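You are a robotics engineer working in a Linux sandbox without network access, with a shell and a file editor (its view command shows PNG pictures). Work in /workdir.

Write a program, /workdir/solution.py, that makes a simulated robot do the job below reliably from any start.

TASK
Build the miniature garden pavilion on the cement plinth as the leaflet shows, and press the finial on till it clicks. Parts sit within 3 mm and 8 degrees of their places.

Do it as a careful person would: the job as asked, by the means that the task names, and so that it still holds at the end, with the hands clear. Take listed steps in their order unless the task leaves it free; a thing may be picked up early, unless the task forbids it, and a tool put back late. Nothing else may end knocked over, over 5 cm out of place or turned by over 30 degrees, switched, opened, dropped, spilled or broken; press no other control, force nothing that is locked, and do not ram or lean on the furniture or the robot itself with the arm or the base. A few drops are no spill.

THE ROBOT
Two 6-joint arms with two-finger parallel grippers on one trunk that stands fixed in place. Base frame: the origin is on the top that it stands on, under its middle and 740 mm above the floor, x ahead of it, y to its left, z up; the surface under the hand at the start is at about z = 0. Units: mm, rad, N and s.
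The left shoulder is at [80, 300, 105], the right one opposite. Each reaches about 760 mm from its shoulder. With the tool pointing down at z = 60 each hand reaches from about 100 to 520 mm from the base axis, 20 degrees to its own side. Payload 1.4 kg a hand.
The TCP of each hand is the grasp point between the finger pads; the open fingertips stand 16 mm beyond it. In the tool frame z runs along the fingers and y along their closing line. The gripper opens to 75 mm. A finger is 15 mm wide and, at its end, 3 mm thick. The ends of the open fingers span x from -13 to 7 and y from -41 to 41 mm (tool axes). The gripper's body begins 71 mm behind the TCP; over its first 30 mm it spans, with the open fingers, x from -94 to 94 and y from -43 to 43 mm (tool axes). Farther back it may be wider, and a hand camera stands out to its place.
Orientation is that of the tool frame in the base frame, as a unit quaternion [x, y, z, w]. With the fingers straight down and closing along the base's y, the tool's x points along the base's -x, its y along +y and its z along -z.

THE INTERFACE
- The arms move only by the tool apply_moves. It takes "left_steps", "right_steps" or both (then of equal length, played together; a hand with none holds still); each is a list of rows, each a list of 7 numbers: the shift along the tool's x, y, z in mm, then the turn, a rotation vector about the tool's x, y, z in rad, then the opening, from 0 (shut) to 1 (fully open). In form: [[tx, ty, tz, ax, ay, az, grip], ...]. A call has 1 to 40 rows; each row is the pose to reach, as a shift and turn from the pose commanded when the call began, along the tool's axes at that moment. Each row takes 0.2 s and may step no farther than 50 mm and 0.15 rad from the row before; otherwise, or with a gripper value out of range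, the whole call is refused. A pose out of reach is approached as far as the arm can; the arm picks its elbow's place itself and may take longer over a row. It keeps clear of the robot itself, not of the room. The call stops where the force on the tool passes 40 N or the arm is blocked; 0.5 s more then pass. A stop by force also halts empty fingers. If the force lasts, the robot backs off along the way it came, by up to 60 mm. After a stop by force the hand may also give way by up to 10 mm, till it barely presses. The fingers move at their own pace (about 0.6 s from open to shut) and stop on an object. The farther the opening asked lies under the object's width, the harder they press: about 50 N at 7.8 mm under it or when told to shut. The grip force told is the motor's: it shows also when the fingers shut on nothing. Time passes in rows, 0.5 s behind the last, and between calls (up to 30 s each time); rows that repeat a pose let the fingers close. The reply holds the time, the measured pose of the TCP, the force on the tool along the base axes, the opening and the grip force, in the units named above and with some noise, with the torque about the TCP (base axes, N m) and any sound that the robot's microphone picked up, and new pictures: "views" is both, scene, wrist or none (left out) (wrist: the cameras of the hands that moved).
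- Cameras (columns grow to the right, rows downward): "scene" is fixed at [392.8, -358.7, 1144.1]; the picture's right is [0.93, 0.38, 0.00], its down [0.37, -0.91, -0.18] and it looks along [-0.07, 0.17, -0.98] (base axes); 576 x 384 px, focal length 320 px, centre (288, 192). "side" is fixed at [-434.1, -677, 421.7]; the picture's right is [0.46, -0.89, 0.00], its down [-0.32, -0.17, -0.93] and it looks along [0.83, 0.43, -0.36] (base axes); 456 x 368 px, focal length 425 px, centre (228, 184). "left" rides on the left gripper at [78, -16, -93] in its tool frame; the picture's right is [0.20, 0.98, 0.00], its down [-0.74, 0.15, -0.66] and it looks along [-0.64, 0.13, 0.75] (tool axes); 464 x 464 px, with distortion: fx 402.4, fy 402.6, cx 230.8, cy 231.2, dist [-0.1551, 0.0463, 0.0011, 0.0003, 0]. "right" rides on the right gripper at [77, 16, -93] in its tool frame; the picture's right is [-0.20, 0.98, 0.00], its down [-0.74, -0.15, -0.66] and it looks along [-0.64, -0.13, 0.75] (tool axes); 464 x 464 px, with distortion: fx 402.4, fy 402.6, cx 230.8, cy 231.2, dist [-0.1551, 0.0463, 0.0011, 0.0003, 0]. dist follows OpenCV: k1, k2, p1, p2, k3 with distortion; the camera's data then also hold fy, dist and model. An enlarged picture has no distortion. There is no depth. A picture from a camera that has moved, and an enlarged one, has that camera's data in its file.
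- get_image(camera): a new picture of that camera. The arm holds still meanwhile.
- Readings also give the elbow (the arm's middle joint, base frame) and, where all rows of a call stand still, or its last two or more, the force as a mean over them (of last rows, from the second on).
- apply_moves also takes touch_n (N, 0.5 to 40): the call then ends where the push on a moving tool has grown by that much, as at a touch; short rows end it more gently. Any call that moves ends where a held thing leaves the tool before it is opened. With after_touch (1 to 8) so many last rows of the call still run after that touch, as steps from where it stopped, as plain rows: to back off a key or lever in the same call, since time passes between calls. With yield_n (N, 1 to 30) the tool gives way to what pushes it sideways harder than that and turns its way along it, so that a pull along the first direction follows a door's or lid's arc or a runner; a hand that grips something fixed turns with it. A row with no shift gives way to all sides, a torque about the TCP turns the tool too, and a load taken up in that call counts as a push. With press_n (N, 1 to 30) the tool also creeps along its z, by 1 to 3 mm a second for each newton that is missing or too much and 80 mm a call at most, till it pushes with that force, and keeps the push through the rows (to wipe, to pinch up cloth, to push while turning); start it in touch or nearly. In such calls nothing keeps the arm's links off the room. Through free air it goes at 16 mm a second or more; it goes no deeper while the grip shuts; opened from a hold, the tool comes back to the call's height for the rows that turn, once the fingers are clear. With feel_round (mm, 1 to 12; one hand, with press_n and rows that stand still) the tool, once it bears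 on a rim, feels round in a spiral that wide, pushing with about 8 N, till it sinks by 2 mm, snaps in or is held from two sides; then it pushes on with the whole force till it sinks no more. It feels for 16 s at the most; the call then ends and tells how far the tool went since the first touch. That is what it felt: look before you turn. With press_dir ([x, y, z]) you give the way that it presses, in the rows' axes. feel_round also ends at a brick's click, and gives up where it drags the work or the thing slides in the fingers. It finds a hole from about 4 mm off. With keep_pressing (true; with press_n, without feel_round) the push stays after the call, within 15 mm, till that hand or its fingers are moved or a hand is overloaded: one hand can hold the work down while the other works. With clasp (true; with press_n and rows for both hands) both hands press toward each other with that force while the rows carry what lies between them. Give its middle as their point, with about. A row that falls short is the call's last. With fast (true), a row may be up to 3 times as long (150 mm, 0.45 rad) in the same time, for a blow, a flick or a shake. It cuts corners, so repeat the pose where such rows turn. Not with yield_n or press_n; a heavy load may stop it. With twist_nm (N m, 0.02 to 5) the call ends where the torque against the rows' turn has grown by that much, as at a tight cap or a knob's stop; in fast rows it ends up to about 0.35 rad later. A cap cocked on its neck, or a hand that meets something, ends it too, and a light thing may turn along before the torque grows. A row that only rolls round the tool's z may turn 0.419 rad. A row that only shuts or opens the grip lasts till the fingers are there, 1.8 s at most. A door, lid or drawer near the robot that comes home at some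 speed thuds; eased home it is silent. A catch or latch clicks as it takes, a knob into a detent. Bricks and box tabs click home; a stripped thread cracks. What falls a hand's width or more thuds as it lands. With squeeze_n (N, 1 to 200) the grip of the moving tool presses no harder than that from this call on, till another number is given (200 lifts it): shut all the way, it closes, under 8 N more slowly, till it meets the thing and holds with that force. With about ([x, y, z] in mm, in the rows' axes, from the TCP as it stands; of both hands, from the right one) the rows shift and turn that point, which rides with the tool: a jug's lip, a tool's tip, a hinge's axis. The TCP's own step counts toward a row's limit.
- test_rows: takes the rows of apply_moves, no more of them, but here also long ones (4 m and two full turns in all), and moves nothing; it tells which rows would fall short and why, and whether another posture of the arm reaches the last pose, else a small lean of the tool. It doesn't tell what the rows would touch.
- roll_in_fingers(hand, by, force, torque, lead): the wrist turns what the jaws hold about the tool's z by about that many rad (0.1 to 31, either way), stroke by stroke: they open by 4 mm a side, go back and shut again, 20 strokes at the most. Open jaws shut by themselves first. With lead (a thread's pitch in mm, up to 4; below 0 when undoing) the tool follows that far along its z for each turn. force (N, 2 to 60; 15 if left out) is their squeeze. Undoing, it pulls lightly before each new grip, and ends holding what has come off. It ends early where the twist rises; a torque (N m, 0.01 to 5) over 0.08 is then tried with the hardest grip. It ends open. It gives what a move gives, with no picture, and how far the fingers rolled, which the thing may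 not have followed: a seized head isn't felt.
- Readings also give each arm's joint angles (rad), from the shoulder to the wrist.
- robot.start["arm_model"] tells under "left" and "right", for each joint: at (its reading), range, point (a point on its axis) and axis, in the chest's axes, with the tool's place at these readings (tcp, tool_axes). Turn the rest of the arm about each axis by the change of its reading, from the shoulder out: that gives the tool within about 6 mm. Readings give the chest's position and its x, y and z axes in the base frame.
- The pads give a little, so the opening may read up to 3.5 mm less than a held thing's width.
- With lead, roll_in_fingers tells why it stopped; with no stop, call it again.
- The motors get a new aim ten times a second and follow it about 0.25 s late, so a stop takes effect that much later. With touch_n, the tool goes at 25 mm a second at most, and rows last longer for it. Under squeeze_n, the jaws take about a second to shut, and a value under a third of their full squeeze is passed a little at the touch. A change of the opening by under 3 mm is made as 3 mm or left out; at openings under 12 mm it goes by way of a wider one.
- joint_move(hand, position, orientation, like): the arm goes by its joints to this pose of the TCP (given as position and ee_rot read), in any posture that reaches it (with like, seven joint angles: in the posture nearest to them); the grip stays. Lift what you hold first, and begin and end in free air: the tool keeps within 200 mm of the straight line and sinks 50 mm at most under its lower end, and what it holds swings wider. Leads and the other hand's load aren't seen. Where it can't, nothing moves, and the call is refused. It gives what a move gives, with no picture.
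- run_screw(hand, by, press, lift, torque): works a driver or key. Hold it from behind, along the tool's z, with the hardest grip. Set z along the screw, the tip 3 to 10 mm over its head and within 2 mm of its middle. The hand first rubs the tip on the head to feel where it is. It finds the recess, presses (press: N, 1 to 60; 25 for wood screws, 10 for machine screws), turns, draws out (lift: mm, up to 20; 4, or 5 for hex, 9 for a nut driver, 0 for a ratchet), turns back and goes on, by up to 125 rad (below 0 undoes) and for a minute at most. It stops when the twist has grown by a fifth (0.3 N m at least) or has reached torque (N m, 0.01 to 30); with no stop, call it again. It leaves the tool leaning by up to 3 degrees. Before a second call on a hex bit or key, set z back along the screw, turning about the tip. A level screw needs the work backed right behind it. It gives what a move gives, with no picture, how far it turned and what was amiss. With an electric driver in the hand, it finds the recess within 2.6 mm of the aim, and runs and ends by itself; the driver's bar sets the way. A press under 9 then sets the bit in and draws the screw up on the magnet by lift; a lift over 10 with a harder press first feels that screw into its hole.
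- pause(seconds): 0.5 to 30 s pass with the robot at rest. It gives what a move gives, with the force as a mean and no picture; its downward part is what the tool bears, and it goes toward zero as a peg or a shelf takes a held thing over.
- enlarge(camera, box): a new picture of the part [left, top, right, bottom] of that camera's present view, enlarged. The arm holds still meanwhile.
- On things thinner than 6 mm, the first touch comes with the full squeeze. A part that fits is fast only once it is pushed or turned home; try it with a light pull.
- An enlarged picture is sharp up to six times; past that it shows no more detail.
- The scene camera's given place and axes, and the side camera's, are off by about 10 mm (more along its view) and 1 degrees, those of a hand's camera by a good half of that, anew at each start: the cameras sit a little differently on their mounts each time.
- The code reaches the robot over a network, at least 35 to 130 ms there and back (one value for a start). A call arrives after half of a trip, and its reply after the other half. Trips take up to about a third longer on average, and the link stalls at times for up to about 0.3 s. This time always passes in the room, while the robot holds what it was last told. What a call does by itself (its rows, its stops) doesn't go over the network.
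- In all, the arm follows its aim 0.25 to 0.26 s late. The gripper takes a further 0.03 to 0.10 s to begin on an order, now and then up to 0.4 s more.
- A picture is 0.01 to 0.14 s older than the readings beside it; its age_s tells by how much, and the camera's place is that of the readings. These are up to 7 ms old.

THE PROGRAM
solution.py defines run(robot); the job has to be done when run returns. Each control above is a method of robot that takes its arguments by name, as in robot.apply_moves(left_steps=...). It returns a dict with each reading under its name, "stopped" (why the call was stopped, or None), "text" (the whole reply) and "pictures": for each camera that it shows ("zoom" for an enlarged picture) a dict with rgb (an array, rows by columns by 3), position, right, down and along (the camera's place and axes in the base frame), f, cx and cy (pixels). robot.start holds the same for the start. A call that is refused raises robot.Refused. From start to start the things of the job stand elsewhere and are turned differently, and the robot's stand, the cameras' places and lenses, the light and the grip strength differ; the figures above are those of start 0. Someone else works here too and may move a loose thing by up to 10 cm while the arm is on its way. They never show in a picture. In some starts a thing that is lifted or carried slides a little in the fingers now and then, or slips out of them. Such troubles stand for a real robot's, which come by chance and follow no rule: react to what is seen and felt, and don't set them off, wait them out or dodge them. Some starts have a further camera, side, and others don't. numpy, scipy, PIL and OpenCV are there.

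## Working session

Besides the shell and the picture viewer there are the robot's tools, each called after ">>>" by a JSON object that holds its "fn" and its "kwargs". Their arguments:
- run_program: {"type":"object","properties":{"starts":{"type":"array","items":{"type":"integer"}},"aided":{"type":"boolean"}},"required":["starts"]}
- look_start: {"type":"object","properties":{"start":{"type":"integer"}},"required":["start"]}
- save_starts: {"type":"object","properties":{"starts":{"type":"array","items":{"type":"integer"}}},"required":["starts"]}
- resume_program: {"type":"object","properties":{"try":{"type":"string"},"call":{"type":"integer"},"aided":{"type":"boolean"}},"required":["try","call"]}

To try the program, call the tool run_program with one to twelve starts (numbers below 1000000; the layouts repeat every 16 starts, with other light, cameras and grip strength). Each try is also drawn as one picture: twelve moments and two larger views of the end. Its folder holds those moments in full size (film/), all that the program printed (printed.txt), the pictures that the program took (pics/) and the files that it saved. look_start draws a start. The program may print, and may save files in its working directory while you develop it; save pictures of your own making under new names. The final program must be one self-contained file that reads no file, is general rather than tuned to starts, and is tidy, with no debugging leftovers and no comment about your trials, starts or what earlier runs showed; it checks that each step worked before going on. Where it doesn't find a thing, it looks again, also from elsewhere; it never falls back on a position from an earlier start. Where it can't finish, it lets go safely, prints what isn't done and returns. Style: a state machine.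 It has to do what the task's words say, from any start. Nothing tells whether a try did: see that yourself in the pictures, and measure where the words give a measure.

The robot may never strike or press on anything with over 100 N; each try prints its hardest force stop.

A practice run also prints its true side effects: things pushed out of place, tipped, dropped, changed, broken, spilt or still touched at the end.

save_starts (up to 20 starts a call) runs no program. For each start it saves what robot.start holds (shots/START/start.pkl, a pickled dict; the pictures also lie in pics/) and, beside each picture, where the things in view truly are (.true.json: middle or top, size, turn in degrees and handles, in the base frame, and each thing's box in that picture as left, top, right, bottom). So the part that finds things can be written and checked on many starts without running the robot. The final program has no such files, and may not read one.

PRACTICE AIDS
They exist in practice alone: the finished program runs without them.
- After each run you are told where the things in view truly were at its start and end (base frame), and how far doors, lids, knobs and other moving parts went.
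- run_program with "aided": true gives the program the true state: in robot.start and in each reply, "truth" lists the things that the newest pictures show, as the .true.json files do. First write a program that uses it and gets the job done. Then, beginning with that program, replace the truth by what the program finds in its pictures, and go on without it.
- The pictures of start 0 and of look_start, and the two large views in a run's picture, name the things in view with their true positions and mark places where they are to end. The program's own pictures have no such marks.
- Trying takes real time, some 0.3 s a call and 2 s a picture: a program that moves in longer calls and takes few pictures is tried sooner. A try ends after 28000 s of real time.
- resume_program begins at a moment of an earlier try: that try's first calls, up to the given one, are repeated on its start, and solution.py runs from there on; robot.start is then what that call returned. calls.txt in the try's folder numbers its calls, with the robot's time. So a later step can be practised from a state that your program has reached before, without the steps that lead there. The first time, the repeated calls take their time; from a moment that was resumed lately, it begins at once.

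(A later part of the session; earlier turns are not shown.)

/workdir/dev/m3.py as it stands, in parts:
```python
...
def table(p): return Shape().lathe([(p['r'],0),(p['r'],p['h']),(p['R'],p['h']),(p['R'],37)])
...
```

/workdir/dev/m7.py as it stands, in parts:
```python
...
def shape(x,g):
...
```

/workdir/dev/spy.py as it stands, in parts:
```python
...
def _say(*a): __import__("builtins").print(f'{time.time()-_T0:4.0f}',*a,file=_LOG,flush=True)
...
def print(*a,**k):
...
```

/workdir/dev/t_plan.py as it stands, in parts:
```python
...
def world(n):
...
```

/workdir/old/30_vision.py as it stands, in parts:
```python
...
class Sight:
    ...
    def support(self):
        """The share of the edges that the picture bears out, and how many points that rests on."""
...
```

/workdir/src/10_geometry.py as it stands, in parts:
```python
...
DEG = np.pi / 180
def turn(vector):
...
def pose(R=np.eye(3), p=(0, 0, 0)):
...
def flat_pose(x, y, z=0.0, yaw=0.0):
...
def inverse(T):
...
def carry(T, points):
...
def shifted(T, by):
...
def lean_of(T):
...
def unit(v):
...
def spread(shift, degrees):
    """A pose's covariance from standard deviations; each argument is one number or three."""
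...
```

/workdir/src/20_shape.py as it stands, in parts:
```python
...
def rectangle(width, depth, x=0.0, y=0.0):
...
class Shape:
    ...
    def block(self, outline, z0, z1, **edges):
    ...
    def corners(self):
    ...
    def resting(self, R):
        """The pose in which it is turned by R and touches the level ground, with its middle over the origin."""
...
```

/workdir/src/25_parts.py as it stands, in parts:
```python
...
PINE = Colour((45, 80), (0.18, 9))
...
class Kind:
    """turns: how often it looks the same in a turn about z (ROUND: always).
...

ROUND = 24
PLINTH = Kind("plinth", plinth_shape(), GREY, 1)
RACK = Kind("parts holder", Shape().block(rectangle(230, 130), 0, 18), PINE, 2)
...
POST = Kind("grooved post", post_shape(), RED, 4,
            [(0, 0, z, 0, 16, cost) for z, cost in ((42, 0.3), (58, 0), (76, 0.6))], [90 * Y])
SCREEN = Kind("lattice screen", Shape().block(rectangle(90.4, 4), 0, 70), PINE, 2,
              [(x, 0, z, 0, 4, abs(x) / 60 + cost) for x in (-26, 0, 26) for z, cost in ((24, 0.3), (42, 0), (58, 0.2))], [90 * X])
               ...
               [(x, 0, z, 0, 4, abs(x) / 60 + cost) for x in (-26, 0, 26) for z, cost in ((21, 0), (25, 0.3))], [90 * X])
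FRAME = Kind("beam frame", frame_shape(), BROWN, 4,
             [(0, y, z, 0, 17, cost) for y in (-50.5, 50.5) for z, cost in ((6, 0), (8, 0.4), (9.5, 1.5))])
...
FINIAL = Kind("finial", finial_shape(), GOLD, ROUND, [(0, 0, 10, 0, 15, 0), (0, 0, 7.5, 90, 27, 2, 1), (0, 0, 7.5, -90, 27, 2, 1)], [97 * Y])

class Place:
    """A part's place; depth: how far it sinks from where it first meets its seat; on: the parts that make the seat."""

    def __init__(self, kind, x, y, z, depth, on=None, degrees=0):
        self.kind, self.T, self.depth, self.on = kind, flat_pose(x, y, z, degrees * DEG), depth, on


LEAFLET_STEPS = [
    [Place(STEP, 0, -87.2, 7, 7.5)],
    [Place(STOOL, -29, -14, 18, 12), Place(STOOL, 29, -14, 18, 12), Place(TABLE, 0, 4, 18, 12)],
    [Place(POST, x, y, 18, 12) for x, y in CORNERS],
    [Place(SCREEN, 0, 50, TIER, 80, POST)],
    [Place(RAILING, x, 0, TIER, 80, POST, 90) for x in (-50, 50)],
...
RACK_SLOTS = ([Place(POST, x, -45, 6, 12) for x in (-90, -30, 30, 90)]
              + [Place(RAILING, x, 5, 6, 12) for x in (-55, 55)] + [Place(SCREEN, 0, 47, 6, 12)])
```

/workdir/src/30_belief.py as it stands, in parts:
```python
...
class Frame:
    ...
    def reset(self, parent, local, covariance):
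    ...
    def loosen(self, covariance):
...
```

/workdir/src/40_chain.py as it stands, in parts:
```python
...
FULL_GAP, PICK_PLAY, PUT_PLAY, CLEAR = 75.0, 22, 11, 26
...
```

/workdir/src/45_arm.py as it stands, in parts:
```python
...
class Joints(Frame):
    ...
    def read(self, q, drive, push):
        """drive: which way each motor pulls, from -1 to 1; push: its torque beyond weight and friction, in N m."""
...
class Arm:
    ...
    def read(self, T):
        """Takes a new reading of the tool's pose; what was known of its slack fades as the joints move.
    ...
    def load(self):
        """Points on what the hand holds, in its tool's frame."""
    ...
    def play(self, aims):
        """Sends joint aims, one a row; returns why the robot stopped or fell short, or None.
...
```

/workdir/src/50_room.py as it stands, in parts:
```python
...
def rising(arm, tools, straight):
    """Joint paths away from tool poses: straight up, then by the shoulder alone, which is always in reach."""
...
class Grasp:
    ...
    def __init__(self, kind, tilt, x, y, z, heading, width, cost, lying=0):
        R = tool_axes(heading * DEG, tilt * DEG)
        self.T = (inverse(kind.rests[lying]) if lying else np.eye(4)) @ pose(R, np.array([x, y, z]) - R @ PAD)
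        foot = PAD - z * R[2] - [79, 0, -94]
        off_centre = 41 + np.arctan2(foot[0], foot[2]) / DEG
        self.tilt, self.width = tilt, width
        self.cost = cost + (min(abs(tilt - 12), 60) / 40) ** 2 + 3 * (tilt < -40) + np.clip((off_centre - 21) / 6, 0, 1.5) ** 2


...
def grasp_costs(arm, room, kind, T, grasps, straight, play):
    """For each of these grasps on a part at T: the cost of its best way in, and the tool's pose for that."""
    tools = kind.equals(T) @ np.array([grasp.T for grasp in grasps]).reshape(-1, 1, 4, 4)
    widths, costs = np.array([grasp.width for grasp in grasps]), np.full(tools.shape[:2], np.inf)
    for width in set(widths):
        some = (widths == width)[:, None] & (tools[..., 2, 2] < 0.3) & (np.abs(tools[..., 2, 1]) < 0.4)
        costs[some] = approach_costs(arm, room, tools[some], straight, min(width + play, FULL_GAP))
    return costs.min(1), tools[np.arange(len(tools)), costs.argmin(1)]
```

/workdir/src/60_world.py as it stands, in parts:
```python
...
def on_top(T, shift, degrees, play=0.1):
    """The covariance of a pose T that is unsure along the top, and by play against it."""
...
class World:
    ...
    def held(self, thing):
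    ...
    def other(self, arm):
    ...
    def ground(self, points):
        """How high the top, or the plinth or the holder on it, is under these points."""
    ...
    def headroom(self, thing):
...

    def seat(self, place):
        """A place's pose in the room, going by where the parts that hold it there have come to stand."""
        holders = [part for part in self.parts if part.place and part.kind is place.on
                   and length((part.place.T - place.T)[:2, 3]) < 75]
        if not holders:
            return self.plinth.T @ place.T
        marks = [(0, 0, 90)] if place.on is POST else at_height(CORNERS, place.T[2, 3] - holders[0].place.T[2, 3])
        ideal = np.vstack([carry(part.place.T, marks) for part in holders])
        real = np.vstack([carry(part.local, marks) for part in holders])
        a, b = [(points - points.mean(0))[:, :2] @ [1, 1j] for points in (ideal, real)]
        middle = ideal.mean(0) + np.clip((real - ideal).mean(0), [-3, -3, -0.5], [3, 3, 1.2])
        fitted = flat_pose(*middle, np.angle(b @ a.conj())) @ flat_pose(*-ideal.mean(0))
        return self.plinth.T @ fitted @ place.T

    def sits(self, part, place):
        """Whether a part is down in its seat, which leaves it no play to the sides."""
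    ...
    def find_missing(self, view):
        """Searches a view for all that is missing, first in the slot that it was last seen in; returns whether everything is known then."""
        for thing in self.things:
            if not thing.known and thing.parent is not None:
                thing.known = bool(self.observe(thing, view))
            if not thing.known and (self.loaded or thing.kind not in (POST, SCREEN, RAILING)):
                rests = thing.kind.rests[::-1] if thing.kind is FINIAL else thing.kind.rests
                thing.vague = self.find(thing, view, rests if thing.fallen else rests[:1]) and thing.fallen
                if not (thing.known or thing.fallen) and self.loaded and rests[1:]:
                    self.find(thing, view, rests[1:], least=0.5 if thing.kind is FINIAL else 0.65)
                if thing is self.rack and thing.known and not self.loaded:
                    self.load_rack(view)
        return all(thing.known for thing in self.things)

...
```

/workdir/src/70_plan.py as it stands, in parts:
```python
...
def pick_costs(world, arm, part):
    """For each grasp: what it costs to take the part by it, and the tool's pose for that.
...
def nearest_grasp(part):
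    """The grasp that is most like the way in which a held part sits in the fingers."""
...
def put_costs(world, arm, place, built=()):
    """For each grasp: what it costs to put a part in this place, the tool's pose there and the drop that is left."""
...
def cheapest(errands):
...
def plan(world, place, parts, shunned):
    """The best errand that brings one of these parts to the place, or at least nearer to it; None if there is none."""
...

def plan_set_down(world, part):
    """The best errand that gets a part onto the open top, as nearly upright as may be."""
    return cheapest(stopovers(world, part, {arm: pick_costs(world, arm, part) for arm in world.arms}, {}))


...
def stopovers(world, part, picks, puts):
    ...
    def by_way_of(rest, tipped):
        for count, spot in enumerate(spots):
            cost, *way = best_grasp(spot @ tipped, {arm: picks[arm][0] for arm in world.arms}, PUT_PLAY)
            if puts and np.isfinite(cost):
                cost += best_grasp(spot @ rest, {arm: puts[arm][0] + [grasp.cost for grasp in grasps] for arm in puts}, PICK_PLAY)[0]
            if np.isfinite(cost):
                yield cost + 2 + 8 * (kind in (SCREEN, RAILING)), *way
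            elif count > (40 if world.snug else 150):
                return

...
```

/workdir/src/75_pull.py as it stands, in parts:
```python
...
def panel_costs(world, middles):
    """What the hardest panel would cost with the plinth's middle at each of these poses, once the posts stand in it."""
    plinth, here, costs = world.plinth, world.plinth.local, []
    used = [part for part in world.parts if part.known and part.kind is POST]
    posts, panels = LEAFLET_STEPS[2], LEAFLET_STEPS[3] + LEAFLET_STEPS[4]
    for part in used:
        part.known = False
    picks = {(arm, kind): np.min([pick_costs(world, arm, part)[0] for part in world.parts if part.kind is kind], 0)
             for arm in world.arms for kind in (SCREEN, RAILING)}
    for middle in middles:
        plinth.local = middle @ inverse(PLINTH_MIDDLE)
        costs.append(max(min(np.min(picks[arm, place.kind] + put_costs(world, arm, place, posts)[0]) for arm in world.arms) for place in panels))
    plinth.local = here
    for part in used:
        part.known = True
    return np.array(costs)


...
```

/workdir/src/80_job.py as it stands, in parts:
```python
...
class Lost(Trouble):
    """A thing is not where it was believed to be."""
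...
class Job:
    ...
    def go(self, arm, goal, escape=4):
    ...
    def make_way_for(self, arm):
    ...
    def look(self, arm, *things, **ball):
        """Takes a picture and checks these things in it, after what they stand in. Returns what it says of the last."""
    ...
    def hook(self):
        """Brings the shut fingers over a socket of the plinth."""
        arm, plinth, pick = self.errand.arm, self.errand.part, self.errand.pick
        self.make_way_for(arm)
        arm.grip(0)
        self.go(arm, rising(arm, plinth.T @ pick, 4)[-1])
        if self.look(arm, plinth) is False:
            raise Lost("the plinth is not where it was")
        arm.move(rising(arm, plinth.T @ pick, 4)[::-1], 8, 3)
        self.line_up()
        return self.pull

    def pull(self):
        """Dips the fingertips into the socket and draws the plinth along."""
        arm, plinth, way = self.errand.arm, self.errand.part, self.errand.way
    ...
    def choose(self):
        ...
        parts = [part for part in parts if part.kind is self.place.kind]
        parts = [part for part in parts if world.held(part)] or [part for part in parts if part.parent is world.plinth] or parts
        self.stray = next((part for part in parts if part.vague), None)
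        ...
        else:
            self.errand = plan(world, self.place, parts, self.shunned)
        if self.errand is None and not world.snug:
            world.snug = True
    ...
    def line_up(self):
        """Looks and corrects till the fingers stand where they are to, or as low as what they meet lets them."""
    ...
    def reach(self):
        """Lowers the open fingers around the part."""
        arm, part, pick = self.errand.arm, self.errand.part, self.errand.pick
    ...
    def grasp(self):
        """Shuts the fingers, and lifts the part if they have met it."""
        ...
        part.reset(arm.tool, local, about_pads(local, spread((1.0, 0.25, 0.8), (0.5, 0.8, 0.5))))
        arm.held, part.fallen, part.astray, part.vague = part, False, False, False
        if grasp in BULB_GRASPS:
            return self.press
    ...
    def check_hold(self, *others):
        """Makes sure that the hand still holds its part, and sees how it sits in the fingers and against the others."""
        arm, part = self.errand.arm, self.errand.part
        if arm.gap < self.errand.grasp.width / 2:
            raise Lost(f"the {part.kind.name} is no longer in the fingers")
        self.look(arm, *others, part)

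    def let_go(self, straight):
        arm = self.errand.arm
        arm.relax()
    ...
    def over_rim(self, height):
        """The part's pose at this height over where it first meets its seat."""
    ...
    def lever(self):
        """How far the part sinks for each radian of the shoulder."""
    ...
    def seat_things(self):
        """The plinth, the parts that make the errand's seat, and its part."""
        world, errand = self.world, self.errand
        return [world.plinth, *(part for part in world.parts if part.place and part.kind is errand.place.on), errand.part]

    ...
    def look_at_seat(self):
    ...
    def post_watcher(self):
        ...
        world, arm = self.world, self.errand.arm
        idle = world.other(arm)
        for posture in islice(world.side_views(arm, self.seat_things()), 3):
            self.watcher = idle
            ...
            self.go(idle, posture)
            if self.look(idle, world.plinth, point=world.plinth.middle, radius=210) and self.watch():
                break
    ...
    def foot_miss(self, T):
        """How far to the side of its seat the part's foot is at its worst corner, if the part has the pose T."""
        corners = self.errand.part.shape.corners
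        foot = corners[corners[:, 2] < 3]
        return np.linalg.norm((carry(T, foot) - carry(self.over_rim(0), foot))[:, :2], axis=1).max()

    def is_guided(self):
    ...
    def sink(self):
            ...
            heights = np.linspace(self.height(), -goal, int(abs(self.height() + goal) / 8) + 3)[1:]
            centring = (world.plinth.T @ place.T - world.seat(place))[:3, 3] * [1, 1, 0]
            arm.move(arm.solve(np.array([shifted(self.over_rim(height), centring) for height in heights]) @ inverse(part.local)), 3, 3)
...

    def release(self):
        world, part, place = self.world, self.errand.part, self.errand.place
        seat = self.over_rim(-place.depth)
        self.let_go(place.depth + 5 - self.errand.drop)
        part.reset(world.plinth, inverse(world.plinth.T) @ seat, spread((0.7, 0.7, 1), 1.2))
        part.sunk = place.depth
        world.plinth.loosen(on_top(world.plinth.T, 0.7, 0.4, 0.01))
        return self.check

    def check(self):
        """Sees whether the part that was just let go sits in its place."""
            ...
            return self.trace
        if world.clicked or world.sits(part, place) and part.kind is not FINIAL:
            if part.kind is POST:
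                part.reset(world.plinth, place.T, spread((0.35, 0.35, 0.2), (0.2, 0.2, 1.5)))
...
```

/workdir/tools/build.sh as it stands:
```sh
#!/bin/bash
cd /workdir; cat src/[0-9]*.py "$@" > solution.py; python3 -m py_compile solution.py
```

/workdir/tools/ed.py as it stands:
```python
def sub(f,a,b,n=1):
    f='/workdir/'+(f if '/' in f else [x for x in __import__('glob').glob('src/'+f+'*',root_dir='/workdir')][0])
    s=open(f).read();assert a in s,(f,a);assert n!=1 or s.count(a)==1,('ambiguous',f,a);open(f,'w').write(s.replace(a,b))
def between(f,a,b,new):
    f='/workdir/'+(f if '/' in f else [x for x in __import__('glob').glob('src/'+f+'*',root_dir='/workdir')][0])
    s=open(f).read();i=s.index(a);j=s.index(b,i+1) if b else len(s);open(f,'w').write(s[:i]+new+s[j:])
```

```bash
cd /workdir && cp solution.py old/solution_061.py && cp -r src old/src_061 && ls runs/051_start160/ck* | tr '\n' ' ' | sed 's#runs/051_start160/##g'; grep -n "errand low railing\|errand lattice" -A14 runs/051_start160/dev.txt | grep -E "errand|railing m|screen m" | head -20; ls runs/061_start176/pics | tail -5; ls runs/061_start176/film; sed -n 555,600p runs/061_start176/calls.txt | cut -c1-150
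```

```text
ck0000_fold_arms.pkl ck0005_survey.pkl ck0061_sweep.pkl ck0073_calibrate.pkl ck0073_choose.pkl ck0089_choose.pkl ck0089_pick.pkl ck0104_set_down.pkl ck0112_choose.pkl ck0113_pick.pkl ck0126_bring.pkl ck0159_check.pkl ck0161_choose.pkl ck0161_pick.pkl ck0177_bring.pkl ck0220_check.pkl ck0222_choose.pkl ck0222_pick.pkl ck0238_bring.pkl ck0267_check.pkl ck0269_choose.pkl ck0269_pick.pkl ck0283_bring.pkl ck0322_check.pkl ck0324_choose.pkl ck0324_hook.pkl ck0324_judge_plinth.pkl ck0338_pull.pkl ck0356_choose.pkl ck0356_hook.pkl ck0356_judge_plinth.pkl ck0363_pull.pkl ck0380_choose.pkl ck0380_hook.pkl ck0380_judge_plinth.pkl ck0389_pull.pkl ck0403_choose.pkl ck0403_hook.pkl ck0403_judge_plinth.pkl ck0412_pull.pkl ck0428_choose.pkl ck0428_judge_plinth.pkl ck0434_pick.pkl ck0449_bring.pkl ck0482_check.pkl ck0484_choose.pkl ck0491_pick.pkl ck0507_bring.pkl ck0533_check.pkl ck0535_choose.pkl ck0541_pick.pkl ck0561_bring.pkl ck0591_check.pkl ck0593_choose.pkl ck0600_pick.pkl ck0618_bring.pkl ck0642_check.pkl ck0644_choose.pkl ck0644_pick.pkl ck0658_bring.pkl ck0702_check.pkl ck0704_choose.pkl ck0704_pick.pkl ck0716_bring.pkl ck0757_check.pkl ck0759_choose.pkl ck0759_pick.pkl ck0765_recover.pkl ck0767_survey.pkl ck0779_choose.pkl ck0779_pick.pkl ck0797_bring.pkl ck0827_check.pkl ck0829_choose.pkl ck0829_pick.pkl ck0845_bring.pkl ck0877_check.pkl ck0879_choose.pkl ck0879_pick.pkl ck0897_bring.pkl ck0932_check.pkl ck0934_choose.pkl ck0978_pick.pkl ck0996_bring.pkl ck1028_check.pkl ck1030_choose.pkl ck1030_pick.pkl ck1048_bring.pkl ck1077_press.pkl ck1093_check.pkl ck1095_choose.pkl ck1095_put_away.pkl ck1097_report.pkl 817: 664   errand lattice screen right tilt 50 hold (0.0 0.0 42.0) cost 11.2 drop 15 place (0.0 50.0 30.0)
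822- 668     v277 lattice screen m0.83 n75 s1 (-0.4 -1.5 -0.1 0.4 -0.2 -0.1)
824- 669     v278 lattice screen m0.85 n113 s2 (-0.6 0.2 0.0 -0.2 0.1 0.0)
826- 671     v279 lattice screen m0.68 n147 s13 (1.0 1.1 0.4 -0.1 -0.1 -0.2)
829- 672     v280 lattice screen m0.69 n147 s3 (0.2 0.5 0.2 -0.0 -0.1 -0.1)
980: 731   errand low railing right tilt 20 hold (0.0 0.0 25.0) cost 6.9 drop 0 place (-50.0 0.0 30.0)
985- 736     v311 low railing m0.81 n73 s0 (-0.1 -0.1 0.1 0.1 -0.0 -0.1)
987- 737     v312 low railing m0.61 n91 s0 (0.1 -0.1 0.0 0.1 0.2 0.1)
989- 738     v313 low railing m0.75 n107 s2 (0.0 0.3 0.0 -0.1 0.0 0.1)
992- 741     v314 low railing m0.83 n96 s1 (0.1 -0.3 0.0 -0.2 0.1 0.2)
1143: 800   errand low railing right tilt 20 hold (0.0 0.0 25.0) cost 6.3 drop 0 place (50.0 0.0 30.0)
1148- 803     v342 low railing m0.72 n72 s1 (-0.1 -1.8 0.0 0.2 0.0 0.0)
1162: 817   errand low railing right tilt 40 hold (26.0 0.0 25.0) cost 8.2 drop 0 place (50.0 0.0 30.0)
1166- 822     v346 low railing m0.64 n53 s6 (0.1 1.5 0.1 -0.1 0.1 -0.3)
1168- 823     v347 low railing m0.76 n86 s5 (-0.2 -0.6 -0.1 0.1 -0.1 0.1)
1170- 825     v348 low railing m0.59 n116 s18 (0.6 1.4 0.2 -0.1 0.1 0.2)
1173- 826     v349 low railing m0.72 n109 s3 (-0.2 -0.3 -0.2 -0.0 -0.0 -0.0)
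1176- 828     v350 low railing m0.74 n115 s0 (-0.1 0.1 -0.1 -0.1 0.0 0.0)
865_zoom.png
866_zoom.json
866_zoom.png
867_zoom.json
867_zoom.png
00_0s.png
01_46s.png
02_95s.png
03_162s.png
04_259s.png
05_425s.png
06_588s.png
07_815s.png
08_1005s.png
09_1188s.png
10_1249s.png
11_1323s.png
555 873.9 s enlarge
556 877.5 s apply_moves
557 877.5 s enlarge
558 877.7 s enlarge
559 881.0 s apply_moves
560 881.0 s enlarge
561 881.2 s enlarge
562 883.0 s apply_moves
563 883.1 s enlarge
564 883.2 s enlarge
565 886.1 s apply_moves
566 886.2 s enlarge
567 886.3 s enlarge
568 887.4 s apply_moves
569 888.8 s apply_moves
570 891.3 s apply_moves
571 891.4 s enlarge
572 891.7 s enlarge
573 900.1 s apply_moves
574 901.3 s apply_moves
575 906.6 s apply_moves
576 906.6 s enlarge
577 908.6 s apply_moves
578 908.6 s enlarge
579 911.5 s apply_moves
580 911.6 s enlarge
581 915.0 s apply_moves
582 915.1 s enlarge
583 918.5 s apply_moves
584 918.6 s enlarge
585 919.6 s apply_moves
586 921.0 s apply_moves
587 923.3 s apply_moves
588 923.4 s enlarge
589 929.6 s apply_moves
590 929.7 s enlarge
591 932.1 s apply_moves
592 932.1 s enlarge
593 938.5 s apply_moves
594 938.5 s enlarge
595 938.8 s enlarge
596 939.0 s enlarge
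597 943.3 s apply_moves
598 943.3 s enlarge
599 943.5 s enlarge
600 946.9 s apply_moves
```

```bash
cd /workdir && python3 tools/mont.py 3 464 runs/051_start160/r278.jpg runs/051_start160/r279.jpg runs/051_start160/r312.jpg runs/051_start160/r314.jpg runs/051_start160/r347.jpg runs/051_start160/r350.jpg; sed -n 600,660p runs/061_start176/calls.txt | tr '\n' ';'
```

```text
600 946.9 s apply_moves;601 947.0 s enlarge;602 947.2 s enlarge;603 950.5 s apply_moves;604 950.5 s enlarge;605 950.9 s enlarge;606 953.0 s apply_moves;607 954.1 s apply_moves;608 954.2 s enlarge;609 954.5 s enlarge;610 959.6 s apply_moves;611 959.7 s enlarge;612 959.9 s enlarge;613 965.9 s apply_moves;614 965.9 s enlarge;615 966.1 s enlarge;616 970.5 s apply_moves;617 970.6 s enlarge;618 970.8 s enlarge;619 972.0 s apply_moves;620 973.4 s apply_moves;621 979.0 s apply_moves;622 979.0 s enlarge;623 979.5 s enlarge;624 988.8 s apply_moves;625 990.2 s apply_moves;626 994.7 s apply_moves;627 994.7 s enlarge;628 996.6 s apply_moves;629 996.7 s enlarge;630 999.5 s apply_moves;631 999.6 s enlarge;632 1002.9 s apply_moves;633 1002.9 s enlarge;634 1003.9 s apply_moves;635 1005.3 s apply_moves;636 1007.9 s apply_moves;637 1007.9 s enlarge;638 1012.2 s apply_moves;639 1012.3 s enlarge;640 1014.3 s apply_moves;641 1014.3 s enlarge;642 1020.2 s apply_moves;643 1020.2 s enlarge;644 1020.4 s enlarge;645 1020.8 s enlarge;646 1025.3 s apply_moves;647 1025.5 s enlarge;648 1025.9 s enlarge;649 1029.2 s apply_moves;650 1029.3 s enlarge;651 1029.7 s enlarge;652 1033.3 s apply_moves;653 1033.4 s enlarge;654 1033.9 s enlarge;655 1036.0 s apply_moves;656 1036.0 s enlarge;657 1036.4 s enlarge;658 1041.2 s apply_moves;659 1041.3 s enlarge;660 1042.0 s enlarge;
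```

View /workdir/view/m.png

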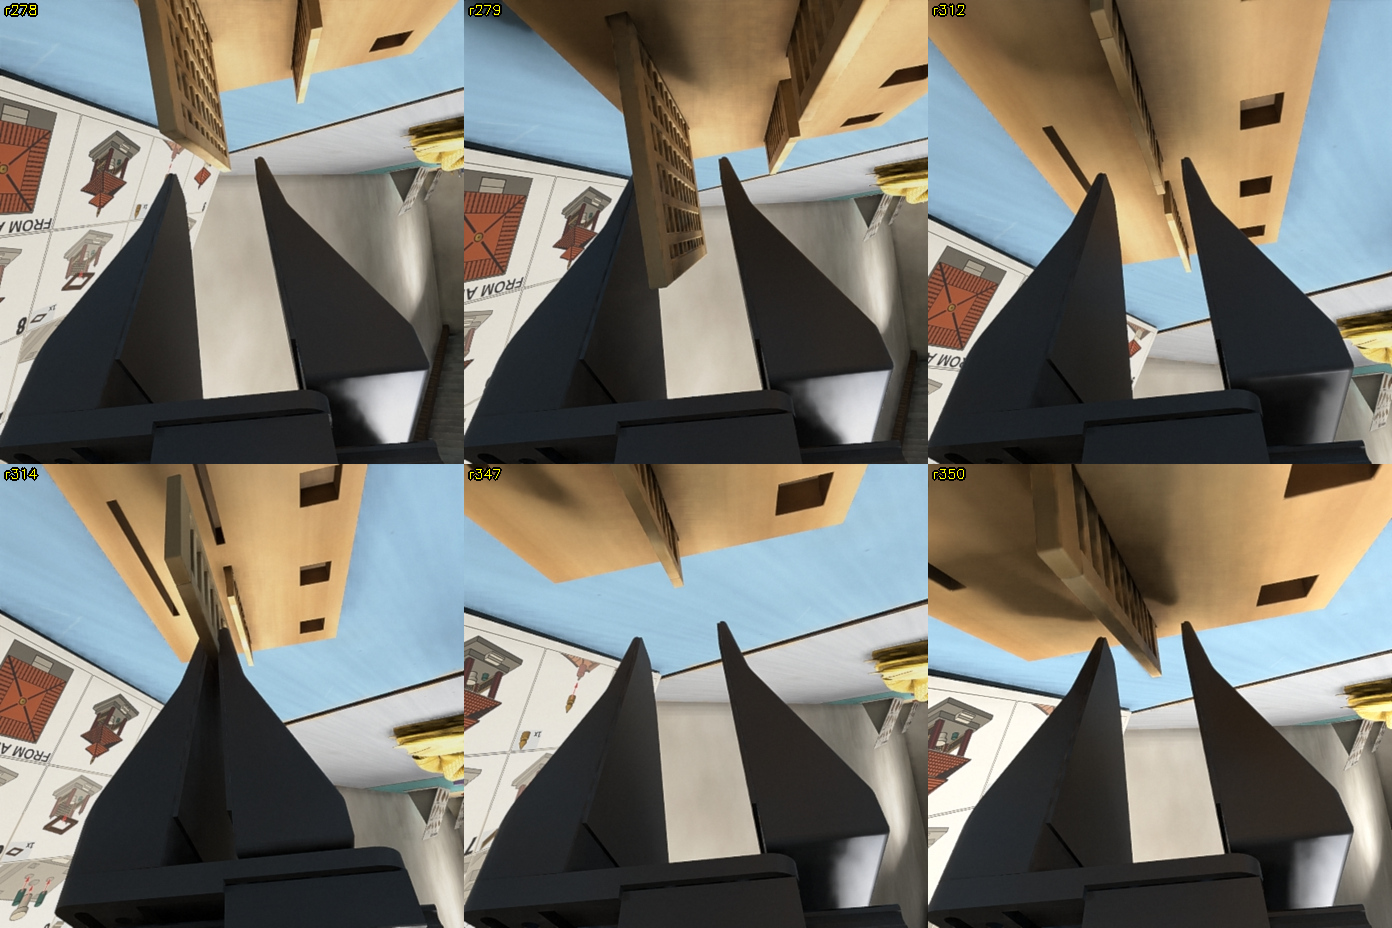

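```bash
cd /workdir && python3 - <<'EOF'
import glob,json,cv2,numpy as np
ims=[]
for f in sorted(glob.glob('runs/061_start176/pics/*_zoom.json'))[-60:]:
    j=json.load(open(f));im=cv2.imread(f[:-4]+'png')
    d=np.array([375,56,2.])-j['position'];z=d@j['along'];u=j['cx']+j['f']*(d@j['right'])/z;v=j['cy']+j['f']*(d@j['down'])/z
    if 60<u<im.shape[1]-60 and 40<v<im.shape[0]-40 and z>0: print(f,round(j['f']/z,2));ims.append(cv2.resize(cv2.getRectSubPix(im,(int(150*j['f']/z),)*2,(u,v)),(450,450),interpolation=cv2.INTER_CUBIC))
cv2.imwrite('view/m.png',np.hstack(ims[:3]))
EOF
ls runs/0[0-2]*/pics -d | head -30
```

```text
runs/061_start176/pics/786_zoom.json 0.78
runs/061_start176/pics/799_zoom.json 0.78
runs/061_start176/pics/812_zoom.json 0.78
runs/061_start176/pics/825_zoom.json 0.78
runs/061_start176/pics/838_zoom.json 0.78
runs/061_start176/pics/851_zoom.json 0.78
runs/061_start176/pics/864_zoom.json 0.78ls: cannot access 'runs/0[0-2]*/pics': No such file or directory
```

View /workdir/view/m.png

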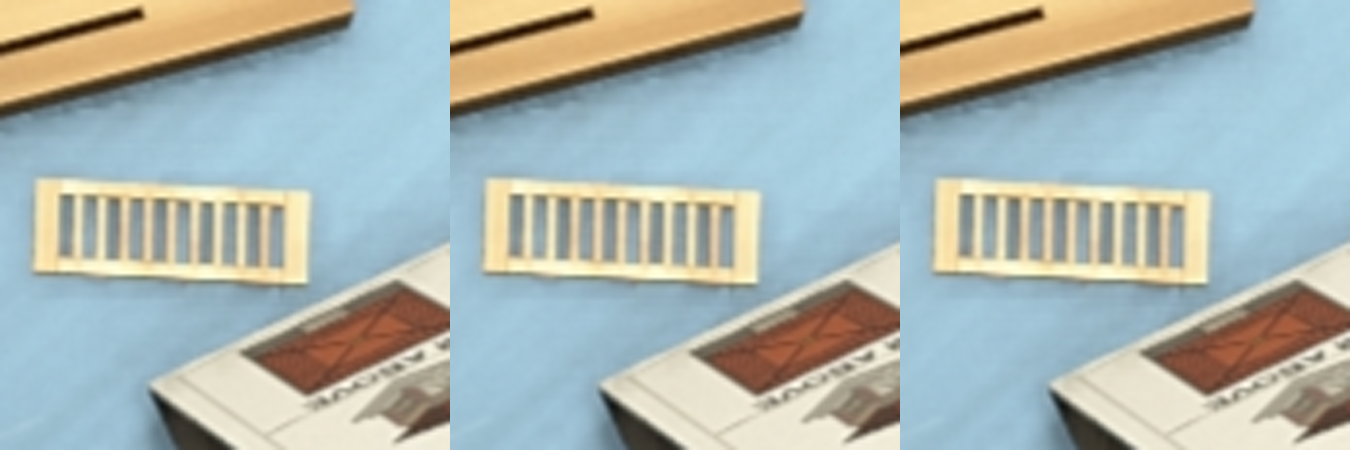

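```bash
cd /workdir && cat > /tmp/e4.py <<'EOF'
from ed import *
sub('25','''ROUND = 24
''','''def panel(name, height, levels):
    """A panel is pinched by its faces, at these heights and costs; if it lies flat, by its long edges."""
    faces = [(x, 0, z, 0, 4, abs(x) / 60 + cost) for x in (-26, 0, 26) for z, cost in levels]
    edges = [(x, 0, z, way, height, z - 4, 1) for x in (-22, 0, 22) for z in (4.6, 6.2, 7.8) for way in (0, 180)]
    return Kind(name, Shape().block(rectangle(90.4, 4), 0, height), PINE, 2, faces + edges, [90 * X])


ROUND = 24
''')
between('25','SCREEN = Kind(','FRAME = Kind(','''SCREEN = panel("lattice screen", 70, [(24, 0.3), (42, 0), (58, 0.2)])
RAILING = panel("low railing", 32, [(21, 0), (25, 0.3)])
PANELS = SCREEN, RAILING
''')
between('25','class Place:','LEAFLET_STEPS','''class Place:
    """A part's place; depth: how far it sinks from where it first meets its seat; on: what makes the seat,
    if not the plinth; stance: the part's pose there, if it is not upright."""

    def __init__(self, kind, x, y, z, depth, on=None, degrees=0, stance=np.eye(4)):
        self.kind, self.T, self.depth, self.on = kind, flat_pose(x, y, z, degrees * DEG) @ stance, depth, on


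''')
s=open('/workdir/src/25_parts.py').read()
s+='''END_SLOTS = [Place(kind, *slot.T[:3, 3], slot.depth, RACK, degrees, kind.shape.resting(turn(90 * DEG * Y)))
             for kind in PANELS for slot in RACK_SLOTS if slot.kind in PANELS for degrees in (0, 180)]
'''
open('/workdir/src/25_parts.py','w').write(s)
sub('50','''        self.tilt, self.width = tilt, width
''','''        self.tilt, self.width, self.by_edges = tilt, width, kind in PANELS and bool(lying)
''')
sub('50','min(width + play, FULL_GAP))','min(width + play, FULL_GAP + 3))')
sub('60','''    def seat(self, place):
''','''    def support(self, place):
        return self.rack if place.on is RACK else self.plinth

    def seat(self, place):
''')
sub('60','''            return self.plinth.T @ place.T
''','''            return self.support(place).T @ place.T
''')
sub('60','(POST, SCREEN, RAILING)','(POST, *PANELS)')
sub('70','kind in (SCREEN, RAILING)','kind in PANELS')
sub('75','for kind in (SCREEN, RAILING)','for kind in PANELS')
sub('70','''def plan_set_down(''','''def plan_upending(world, panel, shunned):
    """The best errand that takes a flat panel by its edges and stands it on end in a free slot of the holder."""
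    room, picks = world.room(world.arms[0], without=[panel]), [pick_costs(world, arm, panel)[0] for arm in world.arms]
    slots = [slot for slot in END_SLOTS if slot.kind is panel.kind and room.headroom(carry(world.seat(slot), panel.shape.skin)) > -slot.depth - 3]

    def cost(slot):
        return np.min(np.minimum(picks, 40) + [put_costs(world, arm, slot)[0] for arm in world.arms])

    return plan(world, min(slots, key=cost), [panel], shunned) if slots else None


def plan_rescue(world, place, panel, shunned):
    """The best errand for a panel that has fallen. It looks the same either way up, and is taken to be the way up that suits best."""
    if nearest_grasp(panel).by_edges if world.held(panel) else abs(panel.T[2, 1]) > 0.5:
        return plan_upending(world, panel, shunned)
    options = {}
    for panel.local in [panel.local] + [panel.local @ pose(turn(np.pi * Y), 2 * panel.shape.middle)] * panel.astray:
        options[plan(world, place, [panel], shunned)] = panel.local
    best = cheapest(filter(None, options))
    panel.local = options[best]
    return best


def plan_set_down(''')
EOF
PYTHONPATH=tools python3 /tmp/e4.py && cat > dev/t_flat.py <<'EOF'
from ck import *
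import core,io
def cks():
    for d in sorted(glob.glob('/workdir/runs/051_*')+glob.glob('/workdir/runs/055_*')+glob.glob('/workdir/runs/050_*')):
        L=open(d+'/dev.txt').read()
        for name in 'lattice screen','low railing':
            m=list(re.finditer(r'errand '+name+r'.*\n.*\[pick\] t=\d+ call=(\d+)',L))
            if m: yield d.split('/')[-1]+'/ck%04d_pick'%int(m[-1][1])
if __name__=='__main__':
    rnd=np.random.default_rng(int(sys.argv[1]));all_=list(cks())[int(sys.argv[1])%2*2:]
    for k,c in enumerate(all_):
        if k%4>1: continue
        job=load(c);core._LOG=io.StringIO();w=job.world;part=job.errand.part;place=job.errand.place
        Arm.leeway=lambda a,q:5
        room=w.room(w.arms[0],without=[part]);way=unit((w.plinth.middle-part.middle)*[1,1,0])
        for _ in range(200):
            T=flat_pose(*(part.middle+way*rnd.uniform(0,150)+rnd.normal(size=3)*40)[:2],0,rnd.uniform(0,6.3))@part.kind.rests[1]
            g=w.ground(carry(T,part.shape.skin));T=shifted(T,Z*g.max())
            if np.ptp(g)==0 and room.headroom(carry(T,part.shape.skin))>-2: break
        part.reset(None,T,spread(1,1));part.sunk=0;t=time.time();out=[]
        for step in range(5):
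            w.snug=False;e=plan_rescue(w,place,part,[])
            if e is None: w.snug=True;e=plan_rescue(w,place,part,[])
            if e is None: out.append('NONE');break
            what='place' if e.place is place else 'slot' if e.place else 'table(%d)'%(lean_of(e.put)/DEG)
            out.append(f'{what} {e.arm.side[0]} t{e.grasp.tilt} c{e.cost:.0f}'+' snug'*w.snug+f' d{e.drop}')
            if e.place is place: break
            part.reset(None,e.put,spread(1,1));part.sunk=12 if e.place else 0;part.astray=bool(e.place)
        print(c[4:12],part.kind.name[-7:],T[:3,3].round(),' > '.join(out),f'{time.time()-t:.0f}s',flush=True)
EOF
cd dev; (timeout 500 python3 t_flat.py 0 > /tmp/f1.txt 2>&1 & timeout 500 python3 t_flat.py 1 > /tmp/f2.txt 2>&1 & wait); cat /tmp/f1.txt /tmp/f2.txt
```

```text
start142  screen [349. -40.   2.] slot l t30 c15 d0 > place l t50 c11 d15 7s
start142 railing [180. 158.  20.] slot l t-30 c15 d0 > place r t-20 c12 d60 10s
start144  screen [358. -66.   2.] slot r t40 c18 d0 > place r t-40 c11 d30 9s
start144 railing [256. 134.  20.] slot l t-20 c14 d0 > place l t80 c13 d60 11s
start148  screen [334. -13.   2.] slot r t-20 c17 d0 > place l t40 c9 d0 8s
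start148 railing [323.  80.   2.] slot l t40 c15 d0 > place l t50 c10 d30 9s
start154  screen [274. 284.   2.] table(90) l t0 c35 d0.0 > slot l t-30 c15 d0 > place l t40 c9 d0 10s
start154 railing [167. 492.  20.] slot l t30 c15 d0 > place l t-30 c12 d60 10s
start160  screen [308. -81.   2.] slot r t40 c16 d0 > place r t-40 c12 d30 9s
start160 railing [351. -10.   2.] slot r t40 c15 d0 > place l t80 c14 d60 19s
start162  screen [442. -32.   2.] table(90) r t-10 c35 d0.0 > slot r t-20 c13 d0 > place l t90 c13 d45 10s
start162 railing [312.  -8.  20.] slot r t30 c14 d0 > place l t80 c14 d60 15s
start164  screen [343.  63.   2.] table(90) l t0 c34 d0.0 > slot l t-20 c14 d0 > place l t40 c9 d0 10s
start164 railing [224.  99.  20.] table(90) l t10 c24 snug d0.0 > slot l t-30 c10 d0 > place l t50 c10 d30 24s
start166  screen [320.  98.  20.] table(90) l t0 c35 d0.0 > slot l t-20 c13 d0 > place l t40 c9 d0 12s
start166 railing [274. 240.  20.] slot l t-20 c14 d0 > place l t50 c10 d30 12s
start168  screen [393. -35.   2.] table(90) l t0 c33 d0.0 > slot l t-30 c13 d0 > place l t90 c15 d45 17s
start168 railing [260.  19.  20.] slot r t30 c14 d0 > place l t50 c11 d45 13s
start171  screen [363. -63.   2.] slot l t30 c14 d0 > place r t40 c8 d0 10s
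start171 railing [250.  62.  20.] slot r t-20 c14 d0 > place r t50 c10 d30 14s
start175  screen [363. -53.   2.] table(90) l t0 c34 d0.0 > slot l t-20 c13 d0 > place r t-30 c9 d15 10s
start175 railing [273. 145.  20.] slot l t-20 c14 d0 > place l t70 c14 d60 17s
start143  screen [372. -13.   2.] slot r t30 c18 d0 > place r t-30 c9 d15 9s
start143 railing [213.  56.  20.] slot l t-20 c13 d0 > place l t80 c15 d60 19s
start146  screen [428. -26.   2.] slot r t40 c15 d0 > place l t90 c13 d45 10s
start146 railing [305. -19.  20.] slot r t30 c14 d0 > place r t80 c15 d60 14s
start149  screen [106.  26.   2.] slot l t30 c15 d0 > place r t-30 c11 d15 6s
start149 railing [298. 121.  20.] slot l t30 c14 d0 > place r t40 c12 d30 12s
start157  screen [238. -53.  16.] slot r t-20 c12 d0 > place l t50 c10 d0 5s
start157 railing [395.  52.   2.] table(90) l t10 c36 d0.0 > slot l t-30 c13 d0 > place l t50 c11 d30 19s
start161  screen [274.   3.   2.] table(90) l t0 c33 d0.0 > slot l t-30 c13 d0 > place l t40 c8 d0 10s
start161 railing [251. 107.  20.] slot l t-20 c13 d0 > place r t-30 c12 d60 8s
start163  screen [343. 381.   2.] table(90) l t0 c22 snug d0.0 > slot l t150 c15 d0 > place l t50 c10 d15 13s
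start163 railing [258. 306.  20.] slot l t-30 c15 d0 > place l t50 c11 d30 7s
start165  screen [211. 102.  20.] slot l t30 c15 d0 > place r t-30 c11 d15 7s
start165 railing [265. 163.  20.] slot l t30 c15 d0 > place r t50 c12 d30 13s
start167  screen [358.  46.   2.] table(90) l t0 c34 d0.0 > slot l t-20 c14 d0 > place r t-30 c11 d15 10s
start167 railing [268. 225.  20.] slot l t-20 c15 d0 > place l t60 c11 d45 8s
start169  screen [ 291. -137.    2.] slot r t-20 c13 d0 > place r t50 c10 d15 9s
start169 railing [250.  -8.  20.] slot r t-20 c14 d0 > place r t50 c10 d45 17s
start173  screen [293. 169.  20.] slot l t-20 c13 d0 > place l t50 c11 d15 6s
start173 railing [257. 166.  20.] slot r t-20 c15 d0 > place l t50 c11 d30 11s
```

```bash
cd /workdir && cat > /tmp/e5.py <<'EOF'
from ed import *
sub('80','''            self.errand = plan(world, self.place, parts, self.shunned)
''','''            fallen = [part for part in parts if part.kind in PANELS and part.fallen]
            self.errand = fallen and plan_rescue(world, self.place, fallen[0], self.shunned) or plan(world, self.place, parts, self.shunned)
''')
sub('80','''        arm.held, part.fallen, part.astray, part.vague = part, False, False, False
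''','''        arm.held, part.fallen, part.astray, part.vague = part, grasp.by_edges, False, False
''')
sub('80','''        self.line_up()
        return self.grasp
''','''        self.line_up()
        if self.errand.grasp.by_edges:
            arm.play(np.linspace(arm.aim, arm.aim + self.DIP * self.HOVER / self.lever(), 4)[1:])
        return self.grasp
''')
sub('80','''"""Lowers the open fingers around the part."""''','''"""Lowers the open fingers around the part; beside a flat panel, till they touch what it lies on."""''')
sub('80','''        """The plinth, the parts that make the errand's seat, and its part."""
        world, errand = self.world, self.errand
        return [world.plinth, *(''','''        """The plinth or the holder, the parts that make the errand's seat, and its part."""
        world, errand = self.world, self.errand
        return [world.support(errand.place), *(''')
sub('80','''        arm, part = self.errand.arm, self.errand.part
        self.make_way_for(arm)
        self.go(arm, rising(arm, self.over_rim(5) @ inverse(part.local), 5)[-1])
        self.look_at_seat()
        if self.seen[self.world.plinth] is False and not any(self.seen[thing] for thing in self.seen if thing is not part):
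            raise Lost("the plinth is not where it was")
''','''        arm, part, support = self.errand.arm, self.errand.part, self.world.support(self.errand.place)
        self.make_way_for(arm)
        self.go(arm, rising(arm, self.over_rim(5) @ inverse(part.local), 5)[-1])
        self.look_at_seat()
        if self.seen[support] is False and not any(self.seen[thing] for thing in self.seen if thing is not part):
            raise Lost(f"the {support.kind.name} is not where it was")
''')
sub('80','''        idle = world.other(arm)
        for posture''','''        idle, support = world.other(arm), world.support(self.errand.place)
        for posture''')
sub('80','''self.look(idle, world.plinth, point=world.plinth.middle, radius=210)''','''self.look(idle, support, point=support.middle, radius=210)''')
sub('80','''        corners = self.errand.part.shape.corners
        foot = corners[corners[:, 2] < 3]
''','''        corners, place = self.errand.part.shape.corners, self.errand.place
        foot = corners[carry(place.T, corners)[:, 2] < place.T[2, 3] + 3] if place.on is not RACK else None
''')
sub('80','''        corners, place = self.errand.part.shape.corners, self.errand.place
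        foot = corners[carry(place.T, corners)[:, 2] < place.T[2, 3] + 3] if place.on is not RACK else None
''','''        corners = self.errand.part.shape.corners
        heights = corners @ self.over_rim(0)[2, :3]
        foot = corners[heights < heights.min() + 3]
''')
sub('80','''            centring = (world.plinth.T @ place.T''','''            centring = (world.support(place).T @ place.T''')
between('80','    def release(self):','    def check(self):','''    def release(self):
        part, place, support = self.errand.part, self.errand.place, self.world.support(self.errand.place)
        seat = self.over_rim(-place.depth)
        self.let_go(place.depth + 5 - self.errand.drop)
        part.reset(support, inverse(support.T) @ seat, spread((0.7, 0.7, 1), 1.2))
        part.sunk, part.astray = place.depth, place.on is RACK
        support.loosen(on_top(support.T, 0.7, 0.4, 0.01))
        return self.check

''')
sub('80','''        if world.clicked or world.sits(part, place) and part.kind is not FINIAL:
''','''        if place.on is RACK:
            return self.choose
        if world.clicked or world.sits(part, place) and part.kind is not FINIAL:
''')
EOF
PYTHONPATH=tools python3 /tmp/e5.py && grep -n "errand.put\|over_rim(0)\[2" src/*.py && cat > dev/p62.py <<'EOF'


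# ---- development only: skips the first two steps, lets panels fall, stops after the panels ----
_RND=np.random.default_rng(int.from_bytes(os.urandom(4),'little'))
_SLIP=dict(phase=None,now=None,done=set())
def _phase(n):
    f=getattr(Job,n)
    def g(s):
        part=s.errand.part
        if n=='grasp':
            _SLIP['phase']=None
            if id(part) not in _SLIP['done'] and part.kind in PANELS and not part.fallen: _SLIP['phase']=_RND.choice(['grasp','bring'],p=[.3,.7])
            _SLIP['done'].add(id(part))
        _SLIP['now']=n
        try: return f(s)
        finally: _SLIP['now']=None
    g.__name__=n;setattr(Job,n,g)
for _n in 'grasp','bring': _phase(_n)
_play=Arm.play
def _slipping(a,aims):
    if a.held and _SLIP['phase'] and _SLIP['phase']==_SLIP['now'] and len(aims)>3:
        _SLIP['phase']=None;k=_RND.integers(len(aims)//2,len(aims)+1) if _SLIP['now']=='grasp' else _RND.integers(1,min(len(aims),9));_play(a,aims[:k])
        _say('  INJECT',a.held.kind.name,_SLIP['now'],'at',_r(a.held.T[:3,3]))
        a.opening=min(a.gap+12,FULL_GAP);_play(a,[a.aim]*3);a.opening=0;_play(a,[a.aim]*2)
        return 'the held thing left the tool'
    return _play(a,aims)
Arm.play=_slipping
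def _open_places(s):
    filled=[part.place for part in s.world.parts]
    return next((left for step in LEAFLET_STEPS[2:5] if (left:=[place for place in step if place not in filled])),[])
Job.open_places=_open_places
EOF
sed -n '/^class Errand/,/^def pick_costs/p' src/70_plan.py
```

```text
src/80_job.py:355:        arm, part, target = self.errand.arm, self.errand.part, self.errand.put
src/80_job.py:370:        seat = nearest_equal(errand.part.kind, self.world.seat(errand.place), errand.put)
src/80_job.py:374:        return self.errand.part.T[2, 3] - self.over_rim(0)[2, 3]
src/80_job.py:433:        heights = corners @ self.over_rim(0)[2, :3]
class Errand:
    """One pick and one put. pick: the tool's pose in the part's frame; put: the part's pose at the end.
    place: None for a stop on the table top. drop: how far the part is left to slide down by itself."""

    def __init__(self, cost, arm, part, grasp, pick, put, place=None, drop=0.0):
        self.cost, self.arm, self.part, self.grasp, self.place, self.drop = cost, arm, part, grasp, place, drop
        self.pick, self.put = inverse(part.T) @ pick, put @ inverse(grasp.T)


def pick_costs(world, arm, part):
```

```bash
cd /workdir && tools/build.sh dev/spy.py dev/p62.py
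```

```text
(no output)
```

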